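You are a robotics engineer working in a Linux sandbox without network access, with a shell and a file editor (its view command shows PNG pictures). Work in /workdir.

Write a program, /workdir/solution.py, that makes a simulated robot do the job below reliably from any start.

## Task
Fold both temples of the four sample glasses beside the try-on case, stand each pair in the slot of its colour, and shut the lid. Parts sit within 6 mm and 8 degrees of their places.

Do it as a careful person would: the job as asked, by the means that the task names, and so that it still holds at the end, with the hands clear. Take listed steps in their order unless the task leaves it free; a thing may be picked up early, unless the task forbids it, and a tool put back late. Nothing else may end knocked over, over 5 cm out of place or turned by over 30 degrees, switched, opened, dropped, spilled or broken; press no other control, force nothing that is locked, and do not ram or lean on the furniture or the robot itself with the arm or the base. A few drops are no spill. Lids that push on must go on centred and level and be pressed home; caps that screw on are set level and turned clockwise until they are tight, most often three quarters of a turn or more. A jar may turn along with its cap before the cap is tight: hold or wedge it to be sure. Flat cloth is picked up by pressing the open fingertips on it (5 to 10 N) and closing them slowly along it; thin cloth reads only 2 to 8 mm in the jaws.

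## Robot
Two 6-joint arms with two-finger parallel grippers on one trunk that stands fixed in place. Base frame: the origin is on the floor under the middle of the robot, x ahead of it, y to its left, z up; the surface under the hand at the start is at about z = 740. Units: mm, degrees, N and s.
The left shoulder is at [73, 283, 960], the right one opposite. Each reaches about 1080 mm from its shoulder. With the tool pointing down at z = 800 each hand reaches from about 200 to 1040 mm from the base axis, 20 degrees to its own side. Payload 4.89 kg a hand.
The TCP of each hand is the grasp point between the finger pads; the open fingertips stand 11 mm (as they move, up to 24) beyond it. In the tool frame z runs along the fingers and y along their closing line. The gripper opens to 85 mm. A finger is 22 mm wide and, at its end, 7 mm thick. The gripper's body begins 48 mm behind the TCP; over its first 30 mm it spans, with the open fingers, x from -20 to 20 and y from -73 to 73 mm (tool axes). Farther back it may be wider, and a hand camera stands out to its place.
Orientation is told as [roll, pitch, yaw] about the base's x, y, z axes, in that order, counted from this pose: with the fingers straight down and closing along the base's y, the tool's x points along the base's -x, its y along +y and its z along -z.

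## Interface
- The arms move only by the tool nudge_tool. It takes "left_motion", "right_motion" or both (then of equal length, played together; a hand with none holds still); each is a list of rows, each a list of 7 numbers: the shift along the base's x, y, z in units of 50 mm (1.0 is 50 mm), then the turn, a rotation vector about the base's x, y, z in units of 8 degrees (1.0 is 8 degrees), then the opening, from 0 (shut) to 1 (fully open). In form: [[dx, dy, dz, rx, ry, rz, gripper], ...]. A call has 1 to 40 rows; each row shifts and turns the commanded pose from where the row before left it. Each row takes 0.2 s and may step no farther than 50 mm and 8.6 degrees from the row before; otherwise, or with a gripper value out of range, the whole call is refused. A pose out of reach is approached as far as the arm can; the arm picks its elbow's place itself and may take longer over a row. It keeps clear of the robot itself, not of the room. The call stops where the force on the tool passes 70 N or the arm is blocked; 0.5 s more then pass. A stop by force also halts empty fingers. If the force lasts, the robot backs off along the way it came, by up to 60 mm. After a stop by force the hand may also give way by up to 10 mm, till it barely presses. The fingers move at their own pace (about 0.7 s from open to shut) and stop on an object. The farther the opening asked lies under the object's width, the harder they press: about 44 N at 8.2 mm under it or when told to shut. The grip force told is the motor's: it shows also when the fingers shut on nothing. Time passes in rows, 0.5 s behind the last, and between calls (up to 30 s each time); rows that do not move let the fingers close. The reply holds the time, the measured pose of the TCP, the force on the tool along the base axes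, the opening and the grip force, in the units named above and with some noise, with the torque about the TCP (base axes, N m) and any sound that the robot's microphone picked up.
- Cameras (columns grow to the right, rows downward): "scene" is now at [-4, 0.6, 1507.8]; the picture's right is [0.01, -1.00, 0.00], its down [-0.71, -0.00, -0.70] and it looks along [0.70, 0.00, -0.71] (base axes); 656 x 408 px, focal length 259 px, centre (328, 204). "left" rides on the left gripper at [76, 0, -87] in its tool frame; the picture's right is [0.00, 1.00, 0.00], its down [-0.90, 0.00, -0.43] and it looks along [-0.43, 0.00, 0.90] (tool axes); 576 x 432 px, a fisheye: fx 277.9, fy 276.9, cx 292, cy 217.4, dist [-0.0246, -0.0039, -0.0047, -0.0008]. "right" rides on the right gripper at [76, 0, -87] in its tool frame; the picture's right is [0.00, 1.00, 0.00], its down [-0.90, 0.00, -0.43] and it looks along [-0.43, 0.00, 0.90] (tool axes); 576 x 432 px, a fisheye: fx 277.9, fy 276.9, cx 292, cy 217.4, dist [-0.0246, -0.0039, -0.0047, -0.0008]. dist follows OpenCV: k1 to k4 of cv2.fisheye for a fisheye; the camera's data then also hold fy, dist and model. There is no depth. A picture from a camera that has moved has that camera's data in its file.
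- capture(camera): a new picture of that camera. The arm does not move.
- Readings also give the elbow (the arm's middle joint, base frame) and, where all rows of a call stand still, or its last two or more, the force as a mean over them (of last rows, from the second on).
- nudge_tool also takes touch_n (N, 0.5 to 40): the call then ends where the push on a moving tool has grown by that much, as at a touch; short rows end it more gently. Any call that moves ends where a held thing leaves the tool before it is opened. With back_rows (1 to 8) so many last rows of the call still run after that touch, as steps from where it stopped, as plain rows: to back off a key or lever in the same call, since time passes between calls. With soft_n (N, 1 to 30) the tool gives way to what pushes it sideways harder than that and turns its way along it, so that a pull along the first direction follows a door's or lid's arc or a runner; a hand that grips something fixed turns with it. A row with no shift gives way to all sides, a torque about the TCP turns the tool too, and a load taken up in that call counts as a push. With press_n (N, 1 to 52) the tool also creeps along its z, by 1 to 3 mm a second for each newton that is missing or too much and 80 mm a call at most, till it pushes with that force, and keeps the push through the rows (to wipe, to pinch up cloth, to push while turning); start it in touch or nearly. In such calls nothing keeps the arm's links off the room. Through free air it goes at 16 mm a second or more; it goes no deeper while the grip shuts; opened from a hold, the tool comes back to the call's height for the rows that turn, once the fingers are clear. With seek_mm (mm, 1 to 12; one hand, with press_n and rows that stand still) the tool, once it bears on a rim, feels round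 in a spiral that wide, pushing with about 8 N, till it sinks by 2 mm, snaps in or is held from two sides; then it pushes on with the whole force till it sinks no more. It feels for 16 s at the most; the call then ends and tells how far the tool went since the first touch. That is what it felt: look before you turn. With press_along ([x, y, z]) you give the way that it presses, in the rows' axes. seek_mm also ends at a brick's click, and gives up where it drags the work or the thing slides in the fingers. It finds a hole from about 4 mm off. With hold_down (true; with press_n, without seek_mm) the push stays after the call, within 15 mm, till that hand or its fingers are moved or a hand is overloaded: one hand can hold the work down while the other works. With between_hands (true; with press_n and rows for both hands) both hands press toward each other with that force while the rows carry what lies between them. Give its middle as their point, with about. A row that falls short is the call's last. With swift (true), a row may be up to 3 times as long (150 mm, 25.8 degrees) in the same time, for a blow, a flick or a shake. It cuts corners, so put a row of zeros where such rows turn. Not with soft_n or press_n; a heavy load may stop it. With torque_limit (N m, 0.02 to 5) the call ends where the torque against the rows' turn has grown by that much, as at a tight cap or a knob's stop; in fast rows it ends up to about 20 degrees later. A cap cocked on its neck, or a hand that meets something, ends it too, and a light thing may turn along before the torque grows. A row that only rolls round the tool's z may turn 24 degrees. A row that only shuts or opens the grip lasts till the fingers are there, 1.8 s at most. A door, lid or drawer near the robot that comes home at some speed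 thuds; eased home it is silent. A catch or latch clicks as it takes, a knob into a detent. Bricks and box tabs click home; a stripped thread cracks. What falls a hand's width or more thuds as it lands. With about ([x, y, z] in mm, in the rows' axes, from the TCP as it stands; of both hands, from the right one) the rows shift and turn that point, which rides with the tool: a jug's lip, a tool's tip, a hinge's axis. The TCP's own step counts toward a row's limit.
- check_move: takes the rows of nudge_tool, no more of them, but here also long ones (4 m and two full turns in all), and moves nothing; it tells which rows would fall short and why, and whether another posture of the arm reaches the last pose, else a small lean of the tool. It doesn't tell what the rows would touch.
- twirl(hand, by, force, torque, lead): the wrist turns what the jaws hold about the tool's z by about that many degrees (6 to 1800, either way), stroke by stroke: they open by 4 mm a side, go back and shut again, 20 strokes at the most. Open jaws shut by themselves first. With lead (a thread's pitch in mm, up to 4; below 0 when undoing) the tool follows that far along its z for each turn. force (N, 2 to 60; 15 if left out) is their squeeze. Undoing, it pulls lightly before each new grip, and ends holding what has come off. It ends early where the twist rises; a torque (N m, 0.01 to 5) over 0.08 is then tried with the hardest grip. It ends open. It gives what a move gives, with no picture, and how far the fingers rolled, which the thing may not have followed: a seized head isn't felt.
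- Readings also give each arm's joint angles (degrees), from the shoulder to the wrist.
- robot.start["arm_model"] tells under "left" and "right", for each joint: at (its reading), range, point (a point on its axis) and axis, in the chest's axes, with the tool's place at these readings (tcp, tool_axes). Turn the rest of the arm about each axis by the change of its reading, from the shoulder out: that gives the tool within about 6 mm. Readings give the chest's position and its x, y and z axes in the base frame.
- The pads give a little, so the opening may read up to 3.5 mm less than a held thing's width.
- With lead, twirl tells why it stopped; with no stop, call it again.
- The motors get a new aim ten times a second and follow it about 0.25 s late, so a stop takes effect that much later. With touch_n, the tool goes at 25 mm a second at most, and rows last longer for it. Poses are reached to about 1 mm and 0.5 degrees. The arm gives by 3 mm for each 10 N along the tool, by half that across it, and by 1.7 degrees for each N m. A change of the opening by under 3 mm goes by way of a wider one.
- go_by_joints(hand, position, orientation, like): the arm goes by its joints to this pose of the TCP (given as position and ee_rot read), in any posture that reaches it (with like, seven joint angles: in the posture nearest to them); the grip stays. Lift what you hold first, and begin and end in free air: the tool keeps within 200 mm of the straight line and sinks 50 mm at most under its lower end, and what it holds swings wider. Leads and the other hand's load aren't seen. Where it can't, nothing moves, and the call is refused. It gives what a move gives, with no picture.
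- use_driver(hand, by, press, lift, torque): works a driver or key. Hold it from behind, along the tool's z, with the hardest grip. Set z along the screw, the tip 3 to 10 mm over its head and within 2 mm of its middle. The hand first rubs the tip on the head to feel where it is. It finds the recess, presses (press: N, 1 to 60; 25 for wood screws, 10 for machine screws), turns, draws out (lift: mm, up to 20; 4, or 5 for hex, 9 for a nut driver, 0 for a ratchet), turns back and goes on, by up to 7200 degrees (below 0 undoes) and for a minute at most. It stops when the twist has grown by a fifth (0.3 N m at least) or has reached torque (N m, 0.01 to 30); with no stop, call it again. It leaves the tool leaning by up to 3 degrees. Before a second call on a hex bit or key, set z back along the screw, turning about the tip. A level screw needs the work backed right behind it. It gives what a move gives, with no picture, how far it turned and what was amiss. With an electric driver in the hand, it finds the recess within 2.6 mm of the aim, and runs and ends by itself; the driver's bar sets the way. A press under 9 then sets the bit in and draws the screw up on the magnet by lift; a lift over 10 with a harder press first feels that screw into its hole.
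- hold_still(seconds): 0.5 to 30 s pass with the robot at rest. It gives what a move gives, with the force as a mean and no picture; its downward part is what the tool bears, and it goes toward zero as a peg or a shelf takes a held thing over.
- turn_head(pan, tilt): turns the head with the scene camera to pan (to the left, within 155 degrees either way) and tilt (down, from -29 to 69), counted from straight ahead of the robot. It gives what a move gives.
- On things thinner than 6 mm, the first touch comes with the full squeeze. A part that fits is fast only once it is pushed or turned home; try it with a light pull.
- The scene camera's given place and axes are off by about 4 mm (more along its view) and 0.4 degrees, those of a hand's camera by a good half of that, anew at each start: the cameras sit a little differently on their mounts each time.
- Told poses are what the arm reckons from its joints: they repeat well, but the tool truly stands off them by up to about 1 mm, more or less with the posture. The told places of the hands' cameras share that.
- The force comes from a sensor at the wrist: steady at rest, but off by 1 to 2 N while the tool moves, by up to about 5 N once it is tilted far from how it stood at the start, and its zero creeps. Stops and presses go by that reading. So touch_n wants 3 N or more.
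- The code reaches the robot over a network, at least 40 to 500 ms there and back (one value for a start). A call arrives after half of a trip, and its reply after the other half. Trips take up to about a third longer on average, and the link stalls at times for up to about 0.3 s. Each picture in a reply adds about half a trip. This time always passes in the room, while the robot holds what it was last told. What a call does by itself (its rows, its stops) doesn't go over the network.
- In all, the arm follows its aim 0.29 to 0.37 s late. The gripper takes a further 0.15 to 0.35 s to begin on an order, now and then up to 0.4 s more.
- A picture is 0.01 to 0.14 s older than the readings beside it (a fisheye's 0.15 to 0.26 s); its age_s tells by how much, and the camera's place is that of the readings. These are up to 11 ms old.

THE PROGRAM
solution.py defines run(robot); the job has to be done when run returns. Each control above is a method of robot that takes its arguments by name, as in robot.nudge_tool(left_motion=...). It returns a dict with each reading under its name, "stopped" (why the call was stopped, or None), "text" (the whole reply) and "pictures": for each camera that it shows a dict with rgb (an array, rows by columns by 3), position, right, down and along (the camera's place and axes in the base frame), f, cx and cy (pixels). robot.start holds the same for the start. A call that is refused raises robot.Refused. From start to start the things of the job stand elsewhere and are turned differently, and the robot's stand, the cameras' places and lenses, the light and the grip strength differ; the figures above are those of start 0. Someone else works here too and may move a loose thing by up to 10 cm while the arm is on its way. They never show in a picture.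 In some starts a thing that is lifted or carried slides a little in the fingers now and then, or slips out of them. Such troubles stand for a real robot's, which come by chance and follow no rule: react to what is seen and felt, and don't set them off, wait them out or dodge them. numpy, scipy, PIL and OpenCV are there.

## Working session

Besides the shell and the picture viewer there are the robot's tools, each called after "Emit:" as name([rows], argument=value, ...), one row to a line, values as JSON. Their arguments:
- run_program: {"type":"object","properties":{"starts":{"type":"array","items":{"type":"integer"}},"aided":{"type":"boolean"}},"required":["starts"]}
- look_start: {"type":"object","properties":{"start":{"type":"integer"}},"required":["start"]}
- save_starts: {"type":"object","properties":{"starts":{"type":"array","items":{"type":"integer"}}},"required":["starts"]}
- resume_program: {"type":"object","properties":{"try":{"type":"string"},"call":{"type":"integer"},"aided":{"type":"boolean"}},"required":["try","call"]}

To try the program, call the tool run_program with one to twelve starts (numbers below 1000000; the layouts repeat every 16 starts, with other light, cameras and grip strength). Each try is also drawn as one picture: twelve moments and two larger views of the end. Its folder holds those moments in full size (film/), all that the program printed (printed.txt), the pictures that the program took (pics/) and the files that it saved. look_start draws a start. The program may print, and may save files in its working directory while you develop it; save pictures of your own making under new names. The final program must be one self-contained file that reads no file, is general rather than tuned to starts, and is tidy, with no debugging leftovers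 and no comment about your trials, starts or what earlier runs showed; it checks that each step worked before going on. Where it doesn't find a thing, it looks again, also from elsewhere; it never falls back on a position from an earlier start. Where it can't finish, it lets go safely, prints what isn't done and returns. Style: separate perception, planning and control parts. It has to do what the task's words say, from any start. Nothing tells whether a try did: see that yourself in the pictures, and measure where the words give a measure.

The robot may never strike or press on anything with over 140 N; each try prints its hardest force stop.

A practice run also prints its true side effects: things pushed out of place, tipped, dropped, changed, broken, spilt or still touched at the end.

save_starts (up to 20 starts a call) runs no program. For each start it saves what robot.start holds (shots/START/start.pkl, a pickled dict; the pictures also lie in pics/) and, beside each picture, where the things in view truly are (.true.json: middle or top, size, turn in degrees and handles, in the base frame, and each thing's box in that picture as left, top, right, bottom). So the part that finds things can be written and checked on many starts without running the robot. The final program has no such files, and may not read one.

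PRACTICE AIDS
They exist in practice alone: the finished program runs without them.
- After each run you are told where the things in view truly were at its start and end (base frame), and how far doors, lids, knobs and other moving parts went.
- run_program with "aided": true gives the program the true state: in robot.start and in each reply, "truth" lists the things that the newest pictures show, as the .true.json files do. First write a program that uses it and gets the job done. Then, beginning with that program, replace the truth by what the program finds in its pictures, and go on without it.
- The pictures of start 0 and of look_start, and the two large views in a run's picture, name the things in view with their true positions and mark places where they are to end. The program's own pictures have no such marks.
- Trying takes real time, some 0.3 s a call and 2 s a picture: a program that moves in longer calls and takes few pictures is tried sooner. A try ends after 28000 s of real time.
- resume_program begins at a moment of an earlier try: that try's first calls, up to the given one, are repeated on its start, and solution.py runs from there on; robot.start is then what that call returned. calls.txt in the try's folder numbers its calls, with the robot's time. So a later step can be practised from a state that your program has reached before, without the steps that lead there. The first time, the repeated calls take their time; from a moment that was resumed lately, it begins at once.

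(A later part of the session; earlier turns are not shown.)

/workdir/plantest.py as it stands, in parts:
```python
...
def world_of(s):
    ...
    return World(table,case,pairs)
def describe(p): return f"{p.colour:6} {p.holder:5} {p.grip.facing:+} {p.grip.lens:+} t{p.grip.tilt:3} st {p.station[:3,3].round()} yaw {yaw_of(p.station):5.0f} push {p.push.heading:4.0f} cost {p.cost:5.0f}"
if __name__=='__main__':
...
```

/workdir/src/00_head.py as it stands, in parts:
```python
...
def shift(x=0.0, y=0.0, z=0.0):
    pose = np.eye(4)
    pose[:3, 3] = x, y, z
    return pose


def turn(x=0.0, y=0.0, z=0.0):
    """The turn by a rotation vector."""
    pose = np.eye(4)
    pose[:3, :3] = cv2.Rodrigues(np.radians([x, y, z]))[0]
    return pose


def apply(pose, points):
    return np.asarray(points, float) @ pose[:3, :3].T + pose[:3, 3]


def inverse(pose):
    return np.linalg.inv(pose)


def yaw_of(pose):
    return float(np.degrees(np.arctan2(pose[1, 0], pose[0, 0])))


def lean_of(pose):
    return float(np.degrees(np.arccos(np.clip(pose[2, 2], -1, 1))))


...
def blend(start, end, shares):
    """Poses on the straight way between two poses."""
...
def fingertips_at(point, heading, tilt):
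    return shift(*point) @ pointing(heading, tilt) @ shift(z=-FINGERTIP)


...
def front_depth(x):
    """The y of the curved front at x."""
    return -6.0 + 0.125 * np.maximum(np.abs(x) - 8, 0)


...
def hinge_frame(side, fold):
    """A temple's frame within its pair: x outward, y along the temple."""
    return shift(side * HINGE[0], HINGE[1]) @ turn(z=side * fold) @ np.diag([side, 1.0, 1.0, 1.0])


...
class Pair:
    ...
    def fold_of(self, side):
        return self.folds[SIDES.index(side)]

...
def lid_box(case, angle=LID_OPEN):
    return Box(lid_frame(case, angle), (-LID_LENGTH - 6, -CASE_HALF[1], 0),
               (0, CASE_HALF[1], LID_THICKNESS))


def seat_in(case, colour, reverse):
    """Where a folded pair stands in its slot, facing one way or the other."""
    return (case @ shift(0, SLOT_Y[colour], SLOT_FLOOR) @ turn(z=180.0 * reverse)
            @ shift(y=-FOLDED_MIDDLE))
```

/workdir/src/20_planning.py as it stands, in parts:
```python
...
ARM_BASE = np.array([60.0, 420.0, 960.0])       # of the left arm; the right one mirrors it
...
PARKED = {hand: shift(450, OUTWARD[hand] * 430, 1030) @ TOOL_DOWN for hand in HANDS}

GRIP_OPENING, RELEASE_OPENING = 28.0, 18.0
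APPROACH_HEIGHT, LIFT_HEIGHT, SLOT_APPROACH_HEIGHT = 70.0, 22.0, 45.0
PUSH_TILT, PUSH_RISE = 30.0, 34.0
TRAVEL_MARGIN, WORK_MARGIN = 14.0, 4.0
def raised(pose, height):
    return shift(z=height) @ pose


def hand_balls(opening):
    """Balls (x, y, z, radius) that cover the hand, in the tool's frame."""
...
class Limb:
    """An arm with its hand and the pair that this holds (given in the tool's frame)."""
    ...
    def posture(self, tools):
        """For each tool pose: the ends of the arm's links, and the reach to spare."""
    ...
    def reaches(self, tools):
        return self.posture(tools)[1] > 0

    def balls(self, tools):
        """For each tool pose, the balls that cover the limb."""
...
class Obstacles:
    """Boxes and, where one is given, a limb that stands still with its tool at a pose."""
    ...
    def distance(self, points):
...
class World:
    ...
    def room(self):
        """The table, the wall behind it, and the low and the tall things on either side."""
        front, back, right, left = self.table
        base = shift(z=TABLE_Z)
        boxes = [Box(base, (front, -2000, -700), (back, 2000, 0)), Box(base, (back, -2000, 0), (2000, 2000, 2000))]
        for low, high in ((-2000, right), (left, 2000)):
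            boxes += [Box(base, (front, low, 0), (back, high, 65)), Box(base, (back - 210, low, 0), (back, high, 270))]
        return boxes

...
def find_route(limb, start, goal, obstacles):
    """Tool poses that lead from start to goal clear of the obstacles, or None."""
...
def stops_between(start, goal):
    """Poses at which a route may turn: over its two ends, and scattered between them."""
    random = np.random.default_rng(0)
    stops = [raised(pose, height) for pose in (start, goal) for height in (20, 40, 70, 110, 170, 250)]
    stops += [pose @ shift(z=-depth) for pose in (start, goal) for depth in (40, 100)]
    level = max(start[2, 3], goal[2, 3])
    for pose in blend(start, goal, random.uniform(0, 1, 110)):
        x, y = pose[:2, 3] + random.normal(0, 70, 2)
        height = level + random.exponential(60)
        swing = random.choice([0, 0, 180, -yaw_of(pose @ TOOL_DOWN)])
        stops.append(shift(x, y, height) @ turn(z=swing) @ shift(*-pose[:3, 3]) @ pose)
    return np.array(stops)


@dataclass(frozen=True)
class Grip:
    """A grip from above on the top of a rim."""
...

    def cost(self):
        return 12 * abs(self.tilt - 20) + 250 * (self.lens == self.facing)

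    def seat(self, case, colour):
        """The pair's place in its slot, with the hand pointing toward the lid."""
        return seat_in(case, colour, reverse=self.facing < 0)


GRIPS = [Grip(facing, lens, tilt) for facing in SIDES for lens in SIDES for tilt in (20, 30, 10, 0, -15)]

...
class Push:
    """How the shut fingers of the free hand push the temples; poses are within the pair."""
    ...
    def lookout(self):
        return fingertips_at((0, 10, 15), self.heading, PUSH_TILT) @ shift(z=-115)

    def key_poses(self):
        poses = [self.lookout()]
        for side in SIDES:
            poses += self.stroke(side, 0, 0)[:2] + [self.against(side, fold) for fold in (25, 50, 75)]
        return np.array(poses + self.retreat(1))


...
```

```bash
cd /workdir && python3 - <<'E'
p='/workdir/src/20_planning.py'; s=open(p).read()
i=s.index("@dataclass(frozen=True)\nclass Plan:")
s=s[:i]+'''PUSHES = [Push(270 + side * angle) for angle in (5, 25, 40, 55, 70) for side in SIDES]


@dataclass(frozen=True)
class Plan:
    """How a pair is taken and where it is folded. With no push it is only set down there."""
    hand: str
    grip: Grip
    station: np.ndarray
    push: Push = None
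    cost: float = 0.0


def obstacles_for(hand, world, without=None):
    """What a hand has to keep clear of while the other one is parked."""
    return Obstacles(world.boxes(without), Limb(OTHER[hand]), PARKED[OTHER[hand]])


def carrying(hand, pair, grip):
    return Limb(hand, HELD_OPENING, replace(pair, pose=inverse(grip.tool())))


def twist_cost(hand, tools):
    """A hand is best pointed ahead or toward the other one: then the arms don't cross."""
    heading = OUTWARD[hand] * np.degrees(np.arctan2(-tools[..., 0, 1], tools[..., 1, 1]))
    return 2.5 * np.maximum(heading, 0) + 1.5 * np.maximum(-heading - 110, 0)


def travel_cost(tools, end):
    cosines = (np.einsum("nij,ij->n", tools[:, :3, :3], end[:3, :3]) - 1) / 2
    return (0.6 * np.linalg.norm(tools[:, :3, 3] - end[:3, 3], axis=1)
            + 0.5 * np.degrees(np.arccos(np.clip(cosines, -1, 1))))


def can_pick(obstacles, pose, hand, grip):
    way = [raised(pose @ grip.tool(), height) for height in np.linspace(0, APPROACH_HEIGHT, 5)]
    return obstacles.clearance(Limb(hand, GRIP_OPENING), way).min() > WORK_MARGIN


def pickups(world, pair):
    """The hands and grips that can take a pair, each with its cost; the cheapest first."""
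    found = []
    for hand in HANDS:
        obstacles = obstacles_for(hand, world, without=pair.colour)
        found += [(grip.cost() + 0.3 * twist_cost(hand, pair.pose @ grip.tool())
                   + 0.3 * abs(pair.pose[1, 3] - OUTWARD[hand] * ARM_BASE[1]), hand, grip)
                  for grip in GRIPS if can_pick(obstacles, pair.pose, hand, grip)]
    return sorted(found, key=lambda pickup: pickup[0])


def spots_on_table(world, colour):
    """Poses for an open pair all over the table, and how far each is from the nearest thing."""
    front, back, right, left = world.table
    xs, ys = np.arange(front + 20, back, 25), np.arange(right + 20, left, 25)
    x, y, yaw = (values.ravel() for values in np.meshgrid(xs, ys, np.arange(-180, 180, 15)))
    poses = np.tile(shift(z=TABLE_Z), (len(x), 1, 1))
    poses[:, :3, :3] = Rotation.from_euler("z", yaw[:, None], degrees=True).as_matrix()
    poses[:, 0, 3], poses[:, 1, 3] = x, y
    outline = np.array([(x, y, 15, 1) for x in (-72, -25, 25, 72) for y in (-5, 45, 95, 145)])
    points = (outline @ poses.transpose(0, 2, 1))[..., :3]
    on_it = (points[..., 0].min(1) > front + 20) & (points[..., 0].max(1) < back - 60)
    return poses[on_it], Obstacles(world.boxes(without=colour)[1:]).distance(points[on_it]).min(1)


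def hands_apart(grip, push):
    """The least distance between the holding hand and the pushing one."""
    holding, pushing = hand_balls(HELD_OPENING), hand_balls(0.0)
    return min((cdist(apply(grip.tool(), holding[:, :3]), apply(pose, pushing[:, :3]))
                - holding[:, 3:] - pushing[:, 3]).min() for pose in push.key_poses)


def plan_folding(world, pair, hand, grip, spots):
    """The cheapest place and way of pushing for this grip, low over bare table if that can be."""
    poses, free = spots
    stations = np.concatenate([raised(poses[free > 20], LIFT_HEIGHT), raised(poses, HIGH_LIFT_HEIGHT)])
    tools, seated = stations @ grip.tool(), grip.seat(world.case, pair.colour) @ grip.tool()
    holder, pusher = carrying(hand, pair, grip), Limb(OTHER[hand])
    if Obstacles([lid_box(world.case)]).clearance(Limb(hand), [seated]).min() < TRAVEL_MARGIN:
        return None
    costs = (np.r_[np.zeros((free > 20).sum()), np.where(free > 20, 250, 700)] + twist_cost(hand, tools)
             + travel_cost(tools, pair.pose @ grip.tool()) + travel_cost(tools, seated))
    options = []
    for push in PUSHES:
        apart = hands_apart(grip, push)
        within = np.flatnonzero(holder.reaches(tools) & (apart > WORK_MARGIN))
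        for pose in push.key_poses:
            within = within[pusher.reaches(stations[within] @ pose)]
        totals = (costs[within] + twist_cost(pusher.hand, stations[within] @ push.lookout())
                  + push.cost() + 12 * max(16 - apart, 0))
        options += [Plan(hand, grip, stations[i], push, total) for i, total in zip(within, totals)]
    boxes = world.boxes(without=pair.colour)
    room, best = Obstacles(boxes), None
    for plan in sorted(options, key=lambda option: option.cost)[:5000]:
        if best and plan.cost > best.cost:
            break
        tool, strokes = plan.station @ grip.tool(), plan.station @ plan.push.key_poses
        if room.clearance(pusher, strokes[[2, 7]]).min() < WORK_MARGIN:
            continue
        clearance = min(room.clearance(holder, [tool]).min(),
                        Obstacles(boxes, Limb(hand, HELD_OPENING), tool).clearance(pusher, strokes).min())
        plan = replace(plan, cost=plan.cost + 25 * max(9 - clearance, 0))
        if clearance > WORK_MARGIN and (not best or plan.cost < best.cost):
            best = plan
    return best


def has_routes(world, pair, plan):
    """Whether the hands can get to all the poses of a plan."""
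    hand, other, grip = plan.hand, OTHER[plan.hand], plan.grip
    pick, station = pair.pose @ grip.tool(), plan.station @ grip.tool()
    holder, room = carrying(hand, pair, grip), obstacles_for(hand, world, without=pair.colour)
    trips = [(Limb(hand, GRIP_OPENING), PARKED[hand], raised(pick, APPROACH_HEIGHT), obstacles_for(hand, world)),
             (holder, raised(pick, LIFT_HEIGHT), station, room)]
    if plan.push:
        over_slot = raised(grip.seat(world.case, pair.colour) @ grip.tool(), SLOT_APPROACH_HEIGHT)
        trips += [(carrying(hand, replace(pair, folds=(FOLDED, FOLDED)), grip), station, over_slot, room),
                  (Limb(other), PARKED[other], plan.station @ plan.push.lookout(),
                   Obstacles(world.boxes(without=pair.colour), holder, station))]
    return all(find_route(*trip) for trip in trips)


def plan_storing(world, pair):
    """Choose the hand, the grip and the place for folding a pair; gives a Plan or None."""
    spots, best = spots_on_table(world, pair.colour), None
    for cost, hand, grip in pickups(world, pair):
        if best and cost + 350 > best.cost:
            break
        plan = plan_folding(world, pair, hand, grip, spots)
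        if plan and (not best or plan.cost + cost < best.cost) and has_routes(world, pair, plan):
            best = replace(plan, cost=plan.cost + cost)
    return best


def plan_shifting(world, pair):
    """Plan to set a pair down where it can be taken with a better grip; gives a Plan or None."""
    poses, free = spots_on_table(world, pair.colour)
    poses = poses[free > 25]
    room = {hand: obstacles_for(hand, world, without=pair.colour) for hand in HANDS}
    for _, hand, grip in pickups(world, pair)[:6]:
        costs = travel_cost(poses @ grip.tool(), pair.pose @ grip.tool()) + poses[:, 0, 3]
        spots = (pose for pose in poses[np.argsort(costs)] if can_pick(room[hand], pose, hand, grip)
                 and any(can_pick(room[taker], pose, taker, best) for taker in HANDS for best in GRIPS[:2]))
        for pose in itertools.islice(spots, 0, 40, 10):
            plan = Plan(hand, grip, raised(pose, LIFT_HEIGHT))
            if has_routes(world, pair, plan):
                return plan
    return None
'''
s=s.replace("GRIPS = [Grip(facing, lens, tilt) for facing in SIDES for lens in SIDES for tilt in (20, 30, 10, 0, -15)]",
"GRIPS = sorted((Grip(facing, lens, tilt) for facing in SIDES for lens in SIDES\n                for tilt in (-25, -12, 0, 10, 20, 30)), key=Grip.cost)")
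s=s.replace("GRIP_OPENING, RELEASE_OPENING = 28.0, 18.0","GRIP_OPENING, HELD_OPENING, RELEASE_OPENING = 28.0, 8.3, 18.0")
s=s.replace("APPROACH_HEIGHT, LIFT_HEIGHT, SLOT_APPROACH_HEIGHT = 70.0, 22.0, 45.0","APPROACH_HEIGHT, LIFT_HEIGHT, HIGH_LIFT_HEIGHT, SLOT_APPROACH_HEIGHT = 70.0, 24.0, 64.0, 45.0")
s=s.replace('''    def key_poses(self):''','''    def cost(self):
        return 3 * abs(abs(self.heading - 270) - 40)

    @cached_property
    def key_poses(self):''')
s=s.replace('''    for pose in blend(start, goal, random.uniform(0, 1, 110)):
        x, y = pose[:2, 3] + random.normal(0, 70, 2)
        height = level + random.exponential(60)
''','''    for pose in blend(start, goal, np.clip(random.uniform(-0.2, 1.2, 160), 0, 1)):
        x, y = pose[:2, 3] + random.normal(0, random.choice([50, 130]), 2)
        height = level + random.exponential(random.choice([25, 100]))
''')
open(p,'w').write(s)
E
python3 - <<'E'
p='/workdir/plantest.py'; s=open(p).read()
i=s.index("def describe")
s=s[:i]+'''def describe(c,p): return f"{c:6} {p.hand:5} {p.grip.facing:+} {p.grip.lens:+} t{p.grip.tilt:3} st {p.station[:3,3].round()} yaw {yaw_of(p.station):5.0f} push {p.push.heading if p.push else 0:4.0f} cost {p.cost:5.0f}"
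def play(w,verbose=True):
    todo=list(COLOURS); shifts=0
    while todo and shifts<6:
        t0=time.time(); plan=None
        order=sorted(todo,key=lambda c:w.pairs[c].pose[0,3])
        for f in (plan_storing,plan_shifting):
          for c in order:
            plan=f(w,w.pairs[c])
            if plan: break
          if plan: break
        if not plan: print('   NO PLAN',todo); return
        pair=w.pairs[c]; G=plan.grip.tool(); h=plan.hand
        r=find_route(carrying(h,pair,plan.grip),raised(pair.pose@G,LIFT_HEIGHT),plan.station@G,obstacles_for(h,w,c))
        if verbose or not plan.push: print('  ',describe(c,plan),f'{time.time()-t0:.1f}s carry top',int(max((q@inverse(G))[2,3] for q in r)-740))
        if plan.push:
            w.pairs[c]=Pair(c,plan.grip.seat(w.case,c),(89,85)); todo.remove(c)
        else: w.pairs[c]=replace(pair,pose=raised(plan.station,-LIFT_HEIGHT)); shifts+=1
if __name__=='__main__':
  for s in map(int,sys.argv[1:]):
    w=world_of(s); print(s,np.array(w.table),w.case[:2,3],round(yaw_of(w.case))); play(w)
'''
open(p,'w').write(s)
E
(python3 plantest.py 0 1 2 3 4 5 6 7 > /tmp/a.txt 2>&1 &  python3 plantest.py 8 9 10 11 12 13 14 15 > /tmp/b.txt 2>&1; wait); cat /tmp/a.txt /tmp/b.txt
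```

```text
0 [ 545. 1105. -335.  455.] [791.  64.] 11
   teal   right +1 -1 t 20 st [ 740. -140.  764.] yaw    90 push  230 cost   322 0.7s carry top 24
   yellow left  -1 +1 t 20 st [740. 260. 764.] yaw   105 push  310 cost   294 1.1s carry top 24
   red    left  -1 +1 t 20 st [ 765. -165.  764.] yaw    75 push  310 cost   463 2.3s carry top 24
   purple left  +1 -1 t 20 st [640. 310. 764.] yaw  -150 push  230 cost   623 3.3s carry top 44
1 [ 495. 1055. -340.  450.] [680.  58.] 17
   yellow left  -1 +1 t 20 st [665. 255. 764.] yaw    90 push  310 cost   460 3.4s carry top 51
   teal   right -1 +1 t 20 st [ 565. -220.  764.] yaw   -60 push  310 cost   435 0.9s carry top 44
   red    right -1 +1 t 20 st [ 565. -220.  764.] yaw   -60 push  310 cost   571 1.6s carry top 24
   NO PLAN ['purple']
2 [ 545. 1105. -485.  297.] [ 763. -143.] -19
   teal   left  -1 +1 t 20 st [ 640. -265.  804.] yaw  -180 push  310 cost   698 1.6s carry top 64
   yellow right +1 -1 t 20 st [640.  35. 764.] yaw     0 push  230 cost   441 1.2s carry top 24
   purple right +1 -1 t 20 st [715.  10. 764.] yaw    15 push  230 cost   420 2.0s carry top 24
   red    right -1 +1 t 20 st [740.  10. 764.] yaw   -30 push  310 cost   517 8.7s carry top 95
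3 [ 595. 1155. -435.  355.] [819. -22.] -20
   yellow left  -1 +1 t 20 st [790. 185. 764.] yaw    90 push  310 cost   331 2.0s carry top 44
   teal   right +1 -1 t 20 st [ 765. -215.  764.] yaw    90 push  230 cost   303 0.5s carry top 24
   red    right -1 +1 t 20 st [665. 135. 804.] yaw   -60 push  310 cost   763 2.6s carry top 69
   purple left  +1 -1 t 20 st [ 640. -240.  764.] yaw   -75 push  230 cost   577 10.2s carry top 73
4 [ 445. 1005. -435.  355.] [607. -76.] 2
   yellow left  +1 -1 t 20 st [515. 185. 764.] yaw  -105 push  230 cost   445 0.7s carry top 24
   teal   right +1 -1 t 20 st [ 640. -340.  764.] yaw    60 push  230 cost   375 1.5s carry top 40
   red    right +1 -1 t 10 st [ 490. -290.  764.] yaw   -90 push    0 cost     0 6.9s carry top 59
   red    right +1 -1 t 20 st [590.  85. 764.] yaw    15 push  230 cost   428 6.6s carry top 44
   NO PLAN ['purple']
5 [ 445. 1005. -395.  400.] [669. -33.] 47
   yellow left  -1 +1 t 20 st [615. 175. 764.] yaw    90 push  310 cost   400 0.7s carry top 24
   teal   right -1 +1 t 20 st [ 490. -225.  764.] yaw   -90 push  325 cost   429 0.9s carry top 35
   red    right -1 +1 t 20 st [ 490. -250.  764.] yaw   -75 push  310 cost   471 1.1s carry top 29
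   purple left  -1 +1 t 10 st [690. 225. 764.] yaw   105 push  310 cost   733 4.6s carry top 39
6 [ 495. 1055. -387.  400.] [689.  33.] -17
   yellow right +1 -1 t 20 st [640. 183. 804.] yaw    15 push  230 cost   606 2.1s carry top 64
   teal   right +1 -1 t 20 st [ 665. -167.  764.] yaw    90 push  230 cost   353 1.1s carry top 24
   NO PLAN ['red', 'purple']
7 [ 495. 1055. -385.  410.] [694. -10.] -3
   yellow right +1 -1 t 20 st [640. 135. 764.] yaw    15 push  230 cost   314 1.0s carry top 24
   teal   right -1 +1 t 20 st [ 590. -290.  764.] yaw   -45 push  310 cost   436 0.9s carry top 28
   purple left  +1 -1 t 20 st [665. 285. 764.] yaw  -150 push  230 cost   662 1.7s carry top 24
   NO PLAN ['red']
8 [ 445. 1005. -340.  445.] [670.  56.] 27
   yellow left  -1 +1 t 20 st [615. 255. 764.] yaw    90 push  310 cost   342 0.6s carry top 24
   teal   right -1 +1 t 20 st [ 565. -220.  764.] yaw   -60 push  310 cost   438 1.0s carry top 39
   purple left  +1 -1 t 20 st [515. 305. 764.] yaw  -120 push  230 cost   548 2.2s carry top 30
   red    left  -1 +1 t 20 st [ 640. -170.  764.] yaw    75 push  310 cost   518 2.5s carry top 24
9 [ 545. 1105. -495.  295.] [788. -79.] -7
   yellow left  -1 +1 t 20 st [715. 125. 764.] yaw    90 push  310 cost   316 0.9s carry top 24
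   teal   right -1 +1 t 20 st [ 640. -325.  764.] yaw   -30 push  325 cost   555 2.0s carry top 52
   purple left  +1 -1 t 20 st [640. 200. 764.] yaw  -135 push  230 cost   603 1.9s carry top 32
   red    right -1 +1 t 20 st [ 640. -325.  764.] yaw   -30 push  325 cost   658 3.0s carry top 44
10 [ 495. 1055. -445.  350.] [734. -53.] 7
   teal   left  -1 +1 t 20 st [ 590. -200.  764.] yaw  -180 push  295 cost   463 1.3s carry top 24
   yellow left  +1 -1 t 20 st [540. 175. 764.] yaw  -105 push  230 cost   434 1.0s carry top 44
   red    right +1 -1 t 20 st [ 740. -250.  764.] yaw    90 push  230 cost   394 5.7s carry top 24
   purple right +1 -1 t 20 st [640.  75. 764.] yaw    15 push  230 cost   436 2.6s carry top 24
11 [ 545. 1105. -340.  455.] [781.  41.] -8
   yellow left  -1 +1 t 20 st [715. 255. 764.] yaw    90 push  310 cost   306 1.3s carry top 24
   teal   right +1 -1 t 20 st [ 715. -145.  764.] yaw    90 push  230 cost   329 1.5s carry top 24
   red    right -1 +1 t 20 st [ 640. -220.  764.] yaw   -45 push  310 cost   567 1.9s carry top 24
   purple left  +1 -1 t 20 st [640. 305. 764.] yaw  -150 push  230 cost   555 2.9s carry top 44
12 [ 545. 1105. -340.  453.] [787.  13.] -15
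   yellow left  -1 +1 t 20 st [715. 230. 764.] yaw    90 push  310 cost   338 1.6s carry top 24
   teal   right +1 -1 t 20 st [ 715. -170.  764.] yaw    90 push  230 cost   375 3.5s carry top 24
   red    right -1 +1 t 20 st [640. 155. 764.] yaw   -30 push  310 cost   562 8.2s carry top 79
   purple left  +1 -1 t 20 st [640. 280. 764.] yaw  -150 push  230 cost   628 2.4s carry top 40
13 [ 445. 1005. -340.  460.] [626.  63.] -24
   yellow right +1 -1 t 20 st [540. 205. 764.] yaw     0 push  230 cost   380 1.8s carry top 24
   teal   right +1 -1 t 20 st [ 615. -145.  764.] yaw    90 push  230 cost   389 1.5s carry top 24
   red    left  -1 +1 t 20 st [590. -70. 764.] yaw   165 push  310 cost   460 2.6s carry top 30
   purple left  +1 +1 t 10 st [540. 230. 764.] yaw   -15 push    0 cost     0 1.3s carry top 32
   purple right +1 -1 t 20 st [540. 205. 764.] yaw     0 push  230 cost   423 4.8s carry top 24
14 [ 495. 1055. -435.  355.] [736. -44.] -18
   yellow left  +1 -1 t 20 st [540. 185. 764.] yaw  -105 push  230 cost   441 0.8s carry top 28
   teal   right -1 +1 t 20 st [ 590. -290.  764.] yaw   -30 push  310 cost   514 1.1s carry top 35
   purple right +1 -1 t 20 st [715. 185. 764.] yaw   105 push  230 cost   470 2.0s carry top 24
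   red    right -1 +1 t 20 st [ 640. -315.  764.] yaw   -30 push  310 cost   553 3.3s carry top 45
15 [ 545. 1105. -430.  355.] [705. -73.] 4
   yellow left  +1 -1 t 20 st [615. 190. 764.] yaw  -120 push  230 cost   443 0.4s carry top 24
   teal   right +1 -1 t 20 st [ 740. -335.  764.] yaw    60 push  230 cost   378 2.9s carry top 35
   red    right -1 +1 t 20 st [590. 115. 764.] yaw   -75 push  295 cost   553 5.4s carry top 61
   NO PLAN ['purple']
```

```bash
cd /workdir && python3 - <<'E'
p='/workdir/src/20_planning.py'; s=open(p).read()
i=s.index("@dataclass(frozen=True)\nclass Grip:"); j=s.index("@dataclass(frozen=True)\nclass Push:")
s=s[:i]+'''@dataclass(frozen=True)
class Grip:
    tool: np.ndarray            # within the pair
    width: float
    cost: float

    def seat(self, case, colour):
        """The pair's place in its slot, with the hand pointing toward the lid."""
        return seat_in(case, colour, reverse=self.tool[1, 1] < 0)


def rim_grip(facing, lens, tilt):
    """On top of a rim, pointing along the front; the fingertips end above the walls of a slot."""
    x, slope = 36.0 * lens, np.radians(tilt)
    depth = (11.5 - FINGER_HALF_WIDTH * abs(np.sin(slope))) / np.cos(slope)
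    heading = (0 if facing > 0 else 180) + lens * LENS_SLOPE
    tool = fingertips_at((x, front_depth(x) + 0.7, 34.5), heading, tilt) @ shift(z=depth)
    return Grip(tool, RIM_WIDTH, 12 * abs(tilt - 20) + 250 * (lens == facing))


def temple_grips(pair):
    """On a temple that stands open; they serve to fetch a pair out of a tight place."""
    grips = []
    for side, radius, facing in itertools.product(SIDES, (45, 75), SIDES):
        if pair.fold_of(side) < 30:
            x, y, _ = apply(hinge_frame(side, pair.fold_of(side)), (5.8, radius, 0))
            tool = fingertips_at((x, y, 2.5), side * pair.fold_of(side) + 90 * facing, 0)
            grips.append(Grip(tool, TEMPLE_WIDTH, 350 + 2 * radius))
    return grips


RIM_GRIPS = sorted((rim_grip(facing, lens, tilt) for facing in SIDES for lens in SIDES
                    for tilt in (-12, 0, 10, 20, 30)), key=lambda grip: grip.cost)


'''+s[j:]
s=s.replace("grip.tool()","grip.tool").replace("grip.cost()","grip.cost")
s=s.replace("GRIP_OPENING, HELD_OPENING, RELEASE_OPENING = 28.0, 8.3, 18.0","GRIP_OPENING, RELEASE_OPENING, RIM_WIDTH, TEMPLE_WIDTH = 28.0, 18.0, 8.3, 3.0")
s=s.replace("Limb(hand, HELD_OPENING, replace","Limb(hand, grip.width, replace").replace("hand_balls(HELD_OPENING)","hand_balls(grip.width)").replace("Limb(hand, HELD_OPENING)","Limb(hand, grip.width)")
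s=s.replace("def pickups(world, pair):","def pickups(world, pair, grips):").replace("for grip in GRIPS if can_pick","for grip in grips if can_pick")
s=s.replace("for cost, hand, grip in pickups(world, pair):","for cost, hand, grip in pickups(world, pair, RIM_GRIPS):")
s=s.replace("pickups(world, pair)[:6]","pickups(world, pair, RIM_GRIPS + temple_grips(pair))[:8]").replace("best in GRIPS[:2]","best in RIM_GRIPS[:2]")
s=s.replace('''def can_pick(obstacles, pose, hand, grip):''','''def can_pick(obstacles, pose, hand, grip):''')
s=s.replace('''Box(base, (front, -2000, -700), (back, 2000, 0))''','''Box(base, (front, -2000, -700), (back, 2000, -3))''')
open(p,'w').write(s)
p='/workdir/plantest.py'; s=open(p).read()
s=s.replace("{p.grip.facing:+} {p.grip.lens:+} t{p.grip.tilt:3}","grip{p.grip.tool[:3,3].round()} h{yaw_of(p.grip.tool@TOOL_DOWN):4.0f}").replace("grip.tool()","grip.tool")
open(p,'w').write(s)
E
(python3 plantest.py 1 4 6 > /tmp/a.txt 2>&1 &  python3 plantest.py 7 13 15 > /tmp/b.txt 2>&1; wait); cat /tmp/a.txt /tmp/b.txt
```

```text
1 [ 495. 1055. -340.  450.] [680.  58.] 17
   yellow left  grip[41. -1. 49.] h-174 st [665. 255. 764.] yaw    90 push  310 cost   460 4.5s carry top 51
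   teal   right grip[41. -1. 49.] h-174 st [ 565. -220.  764.] yaw   -60 push  310 cost   435 0.9s carry top 44
   red    right grip[41. -1. 49.] h-174 st [ 565. -220.  764.] yaw   -60 push  310 cost   571 1.3s carry top 24
   purple left  grip[-73.  82.  26.] h -90 st [540. 305. 764.] yaw  -105 push    0 cost     0 1.4s carry top 40
   purple left  grip[41. -1. 49.] h-174 st [590. 330. 764.] yaw  -180 push  295 cost   471 2.2s carry top 24
4 [ 445. 1005. -435.  355.] [607. -76.] 2
   yellow left  grip[-41.  -1.  49.] h  -6 st [515. 185. 764.] yaw  -105 push  230 cost   445 0.4s carry top 24
   teal   right grip[-41.  -1.  49.] h  -6 st [ 640. -340.  764.] yaw    60 push  230 cost   375 1.3s carry top 40
   purple left  grip[-73.  52.  26.] h -90 st [490. 135. 764.] yaw   -75 push    0 cost     0 2.0s carry top 32
   purple left  grip[-41.  -1.  49.] h  -6 st [490. 185. 764.] yaw  -105 push  230 cost   447 1.1s carry top 24
   red    right grip[-38.  -2.  49.] h  -6 st [ 490. -290.  764.] yaw   -90 push    0 cost     0 6.6s carry top 70
   red    right grip[-41.  -1.  49.] h  -6 st [590.  85. 764.] yaw    15 push  230 cost   428 7.1s carry top 44
6 [ 495. 1055. -387.  400.] [689.  33.] -17
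   yellow right grip[-41.  -1.  49.] h  -6 st [640. 183. 804.] yaw    15 push  230 cost   606 1.7s carry top 64
   teal   right grip[-41.  -1.  49.] h  -6 st [ 665. -167.  764.] yaw    90 push  230 cost   353 0.6s carry top 24
   red    right grip[-73.  52.  26.] h -90 st [ 590. -117.  764.] yaw  -180 push    0 cost     0 0.7s carry top 44
   red    right grip[-41.  -1.  49.] h  -6 st [ 665. -167.  764.] yaw    90 push  230 cost   469 1.3s carry top 24
   purple left  grip[-73.  82.  26.] h -90 st [540. 283. 764.] yaw  -105 push    0 cost     0 0.7s carry top 30
   purple left  grip[41. -1. 49.] h-174 st [665. -92. 764.] yaw   165 push  310 cost   398 4.3s carry top 73
7 [ 495. 1055. -385.  410.] [694. -10.] -3
   yellow right grip[-41.  -1.  49.] h  -6 st [640. 135. 764.] yaw    15 push  230 cost   314 1.0s carry top 24
   teal   right grip[41. -1. 49.] h-174 st [ 590. -290.  764.] yaw   -45 push  310 cost   436 0.7s carry top 28
   purple left  grip[-41.  -1.  49.] h  -6 st [665. 285. 764.] yaw  -150 push  230 cost   662 1.8s carry top 24
   NO PLAN ['red']
13 [ 445. 1005. -340.  460.] [626.  63.] -24
   yellow right grip[-41.  -1.  49.] h  -6 st [540. 205. 764.] yaw     0 push  230 cost   380 1.2s carry top 24
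   teal   right grip[-41.  -1.  49.] h  -6 st [ 615. -145.  764.] yaw    90 push  230 cost   389 1.3s carry top 24
   red    left  grip[41. -1. 49.] h-174 st [590. -70. 764.] yaw   165 push  310 cost   460 2.4s carry top 30
   purple left  grip[34. -2. 49.] h   6 st [540. 230. 764.] yaw   -15 push    0 cost     0 1.2s carry top 32
   purple right grip[-41.  -1.  49.] h  -6 st [540. 205. 764.] yaw     0 push  230 cost   423 3.8s carry top 24
15 [ 545. 1105. -430.  355.] [705. -73.] 4
   yellow left  grip[-41.  -1.  49.] h  -6 st [615. 190. 764.] yaw  -120 push  230 cost   443 0.3s carry top 24
   teal   right grip[-41.  -1.  49.] h  -6 st [ 740. -335.  764.] yaw    60 push  230 cost   378 3.6s carry top 35
   red    right grip[41. -1. 49.] h-174 st [590. 115. 764.] yaw   -75 push  295 cost   553 7.9s carry top 61
   purple left  grip[-73.  52.  26.] h -90 st [590. 115. 764.] yaw   -75 push    0 cost     0 0.9s carry top 29
   purple left  grip[-41.  -1.  49.] h  -6 st [615. 190. 764.] yaw  -120 push  230 cost   486 1.5s carry top 24
```

```bash
cd /workdir && python3 - <<'E'
p='/workdir/src/20_planning.py'; s=open(p).read()
s=s.replace('''    for side, radius, facing in itertools.product(SIDES, (45, 75), SIDES):''','''    for side, radius, facing, tilt in itertools.product(SIDES, (25, 50, 80), SIDES, (-18, 0, 18)):''')
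s=s.replace('''            tool = fingertips_at((x, y, 2.5), side * pair.fold_of(side) + 90 * facing, 0)
            grips.append(Grip(tool, TEMPLE_WIDTH, 350 + 2 * radius))''','''            height = 2.0 + FINGER_HALF_WIDTH * abs(np.sin(np.radians(tilt)))
            tool = fingertips_at((x, y, height), side * pair.fold_of(side) + 90 * facing, tilt)
            grips.append(Grip(tool, TEMPLE_WIDTH, 350 + 2 * radius + 4 * abs(tilt)))''')
s=s.replace("(back, 2000, -3))","(back, 2000, -5))")
open(p,'w').write(s)
E
cat > t6.py <<'E'
from plantest import *
rng=np.random.default_rng(int(sys.argv[1]))
for k in range(int(sys.argv[2])):
    s=int(rng.integers(16)); w=world_of(s); c=COLOURS[rng.integers(4)]
    for _ in range(200):
        a=rng.uniform(0,6.3); d=rng.uniform(40,100)
        p=replace(w.pairs[c],pose=shift(d*np.cos(a),d*np.sin(a))@w.pairs[c].pose@turn(z=rng.uniform(-25,25)))
        P=p.points(8)
        if Obstacles(w.boxes(c)[1:]).distance(P).min()>8 and P[:,0].min()>w.table.front+15: break
    for o in COLOURS:
        if o!=c and w.pairs[o].pose[0,3]<p.pose[0,3]: w.pairs[o]=Pair(o,seat_in(w.case,o,0),(89,85))
    w.pairs[c]=p
    plan=plan_storing(w,p) or plan_shifting(w,p)
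    if not plan: print(s,c,p.pose[:2,3].round(),round(yaw_of(p.pose)),'NONE',flush=True)
    else: print('store' if plan.push else 'shift',end=' ',flush=True)
E
python3 plantest.py 7 | tail -2; (timeout 280 python3 t6.py 1 40 > /tmp/a.txt 2>&1 &  timeout 280 python3 t6.py 2 40 > /tmp/b.txt 2>&1; wait); cat /tmp/a.txt /tmp/b.txt
```

```text
   purple left  grip[-41.  -1.  49.] h  -6 st [665. 285. 764.] yaw  -150 push  230 cost   662 1.2s carry top 24
   NO PLAN ['red']
store store store store store store store store store store store store store store shift store store shift store store shift store store store shift store store shift store store store store store store store store store store store store store shift store store shift store store store store store store shift store store store store store store store store store store store store store store shift store shift store store store shift store store shift store store store shift 
```

```bash
cd /workdir && cat > t6.py <<'E'
from plantest import *
w=world_of(7); pair=w.pairs['red']; w.pairs={'red':pair}
for hand in HANDS:
  ob=obstacles_for(hand,w,'red'); res=[]
  for g in RIM_GRIPS+temple_grips(pair):
    way=np.array([raised(pair.pose@g.tool,h) for h in np.linspace(0,70,5)]); L=Limb(hand,GRIP_OPENING)
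    b=L.balls(way); d=(ob.distance(b[...,:3])-b[...,3]); 
    res.append((round(min(d.min(),L.posture(way)[1].min())),g.tool[:3,3].round().tolist(),round(yaw_of(g.tool@TOOL_DOWN)),round(lean_of(g.tool@TOOL_DOWN)),d.min(1).round().tolist(),L.posture(way)[1].round().tolist(),L.tool_balls[min(d.min(0).argmin(),len(L.tool_balls)-1)].round().tolist()))
  for r in sorted(res)[::-1][:5]: print(hand,r)
E
python3 t6.py
```

```text
left (-35, [73.0, 86.0, 26.0], 90, 0, [-33.0, -34.0, -27.0, -21.0, -14.0], [-28.0, -30.0, -31.0, -33.0, -35.0], [78.0, 0.0, -97.0, 24.0])
left (-35, [73.0, 86.0, 26.0], -90, 0, [-31.0, -25.0, -18.0, -12.0, -5.0], [-28.0, -30.0, -31.0, -33.0, -35.0], [-48.0, 0.0, -90.0, 22.0])
left (-38, [44.0, -1.0, 49.0], -174, 30, [-38.0, -32.0, -36.0, -36.0, -30.0], [67.0, 67.0, 67.0, 66.0, 65.0], [0.0, 0.0, -100.0, 44.0])
left (-40, [73.0, 56.0, 26.0], 90, 0, [-40.0, -36.0, -36.0, -30.0, -24.0], [-21.0, -23.0, -24.0, -26.0, -29.0], [0.0, 0.0, -100.0, 44.0])
left (-40, [73.0, 56.0, 26.0], -90, 0, [-40.0, -36.0, -30.0, -24.0, -18.0], [-21.0, -23.0, -24.0, -26.0, -29.0], [0.0, 0.0, -100.0, 44.0])
right (1, [73.0, 94.0, 28.0], -90, 18, [1.0, 4.0, 8.0, 13.0, 18.0], [104.0, 104.0, 104.0, 104.0, 104.0], [-48.0, 0.0, -90.0, 22.0])
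right (-15, [-73.0, 86.0, 26.0], 90, 0, [-15.0, -12.0, -3.0, 10.0, 24.0], [2.0, 1.0, -1.0, -3.0, -5.0], [0.0, 14.0, -55.0, 24.0])
right (-15, [-73.0, 86.0, 26.0], -90, 0, [-15.0, -12.0, -3.0, 10.0, 24.0], [2.0, 1.0, -1.0, -3.0, -5.0], [0.0, 14.0, -55.0, 24.0])
right (-16, [-33.0, -2.0, 49.0], -6, 12, [-3.0, -10.0, -16.0, -11.0, -8.0], [7.0, 6.0, 4.0, 2.0, -0.0], [-48.0, 0.0, -112.0, 22.0])
right (-19, [73.0, 94.0, 28.0], 90, 18, [-19.0, -13.0, -6.0, 0.0, 8.0], [46.0, 46.0, 46.0, 46.0, 46.0], [78.0, 0.0, -97.0, 24.0])
```

```bash
cd /workdir && python3 - <<'E'
p='/workdir/src/20_planning.py'; s=open(p).read()
s=s.replace("(25, 50, 80), SIDES, (-18, 0, 18))","(30, 55, 80, 95), SIDES, (-22, 0, 22))")
s=s.replace("(5.8, radius, 0))","(np.interp(radius, along, outward), radius, 0))")
s=s.replace('''    grips = []
    for side, radius''','''    grips, (outward, along, _) = [], np.transpose(TEMPLE_LINE)
    for side, radius''')
s=s.replace("pair.pose @ grip.tool) + poses[:, 0, 3]","pair.pose @ grip.tool) + 0.4 * poses[:, 0, 3]")
open(p,'w').write(s)
E
python3 plantest.py 7 | tail -2; grep -n "def lid\|lid_box\|LID_" src/*.py | head -20
```

```text
   red    right grip[73. 95. 28.] h -90 st [ 690. -290.  764.] yaw     0 push    0 cost     0 0.6s carry top 28
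   red    right grip[-41.  -1.  49.] h  -6 st [ 690. -290.  764.] yaw    30 push  230 cost   316 0.6s carry top 24
src/00_head.py:193:LID_LENGTH, LID_THICKNESS, LID_OPEN = 177.0, 25.0, 112.0
src/00_head.py:197:def lid_frame(case, angle):
src/00_head.py:206:def lid_box(case, angle=LID_OPEN):
src/00_head.py:207:    return Box(lid_frame(case, angle), (-LID_LENGTH - 6, -CASE_HALF[1], 0),
src/00_head.py:208:               (0, CASE_HALF[1], LID_THICKNESS))
src/10_perception.py:276:                   Box(lid_frame(case, LID_OPEN), (-85, 0.85 * middle - 25, 16), (-20, 0.85 * middle + 25, 23))]
src/20_planning.py:127:        return (self.room() + [tray_box(self.case), lid_box(self.case)]
src/20_planning.py:340:    if Obstacles([lid_box(world.case)]).clearance(Limb(hand), [seated]).min() < TRAVEL_MARGIN:
```

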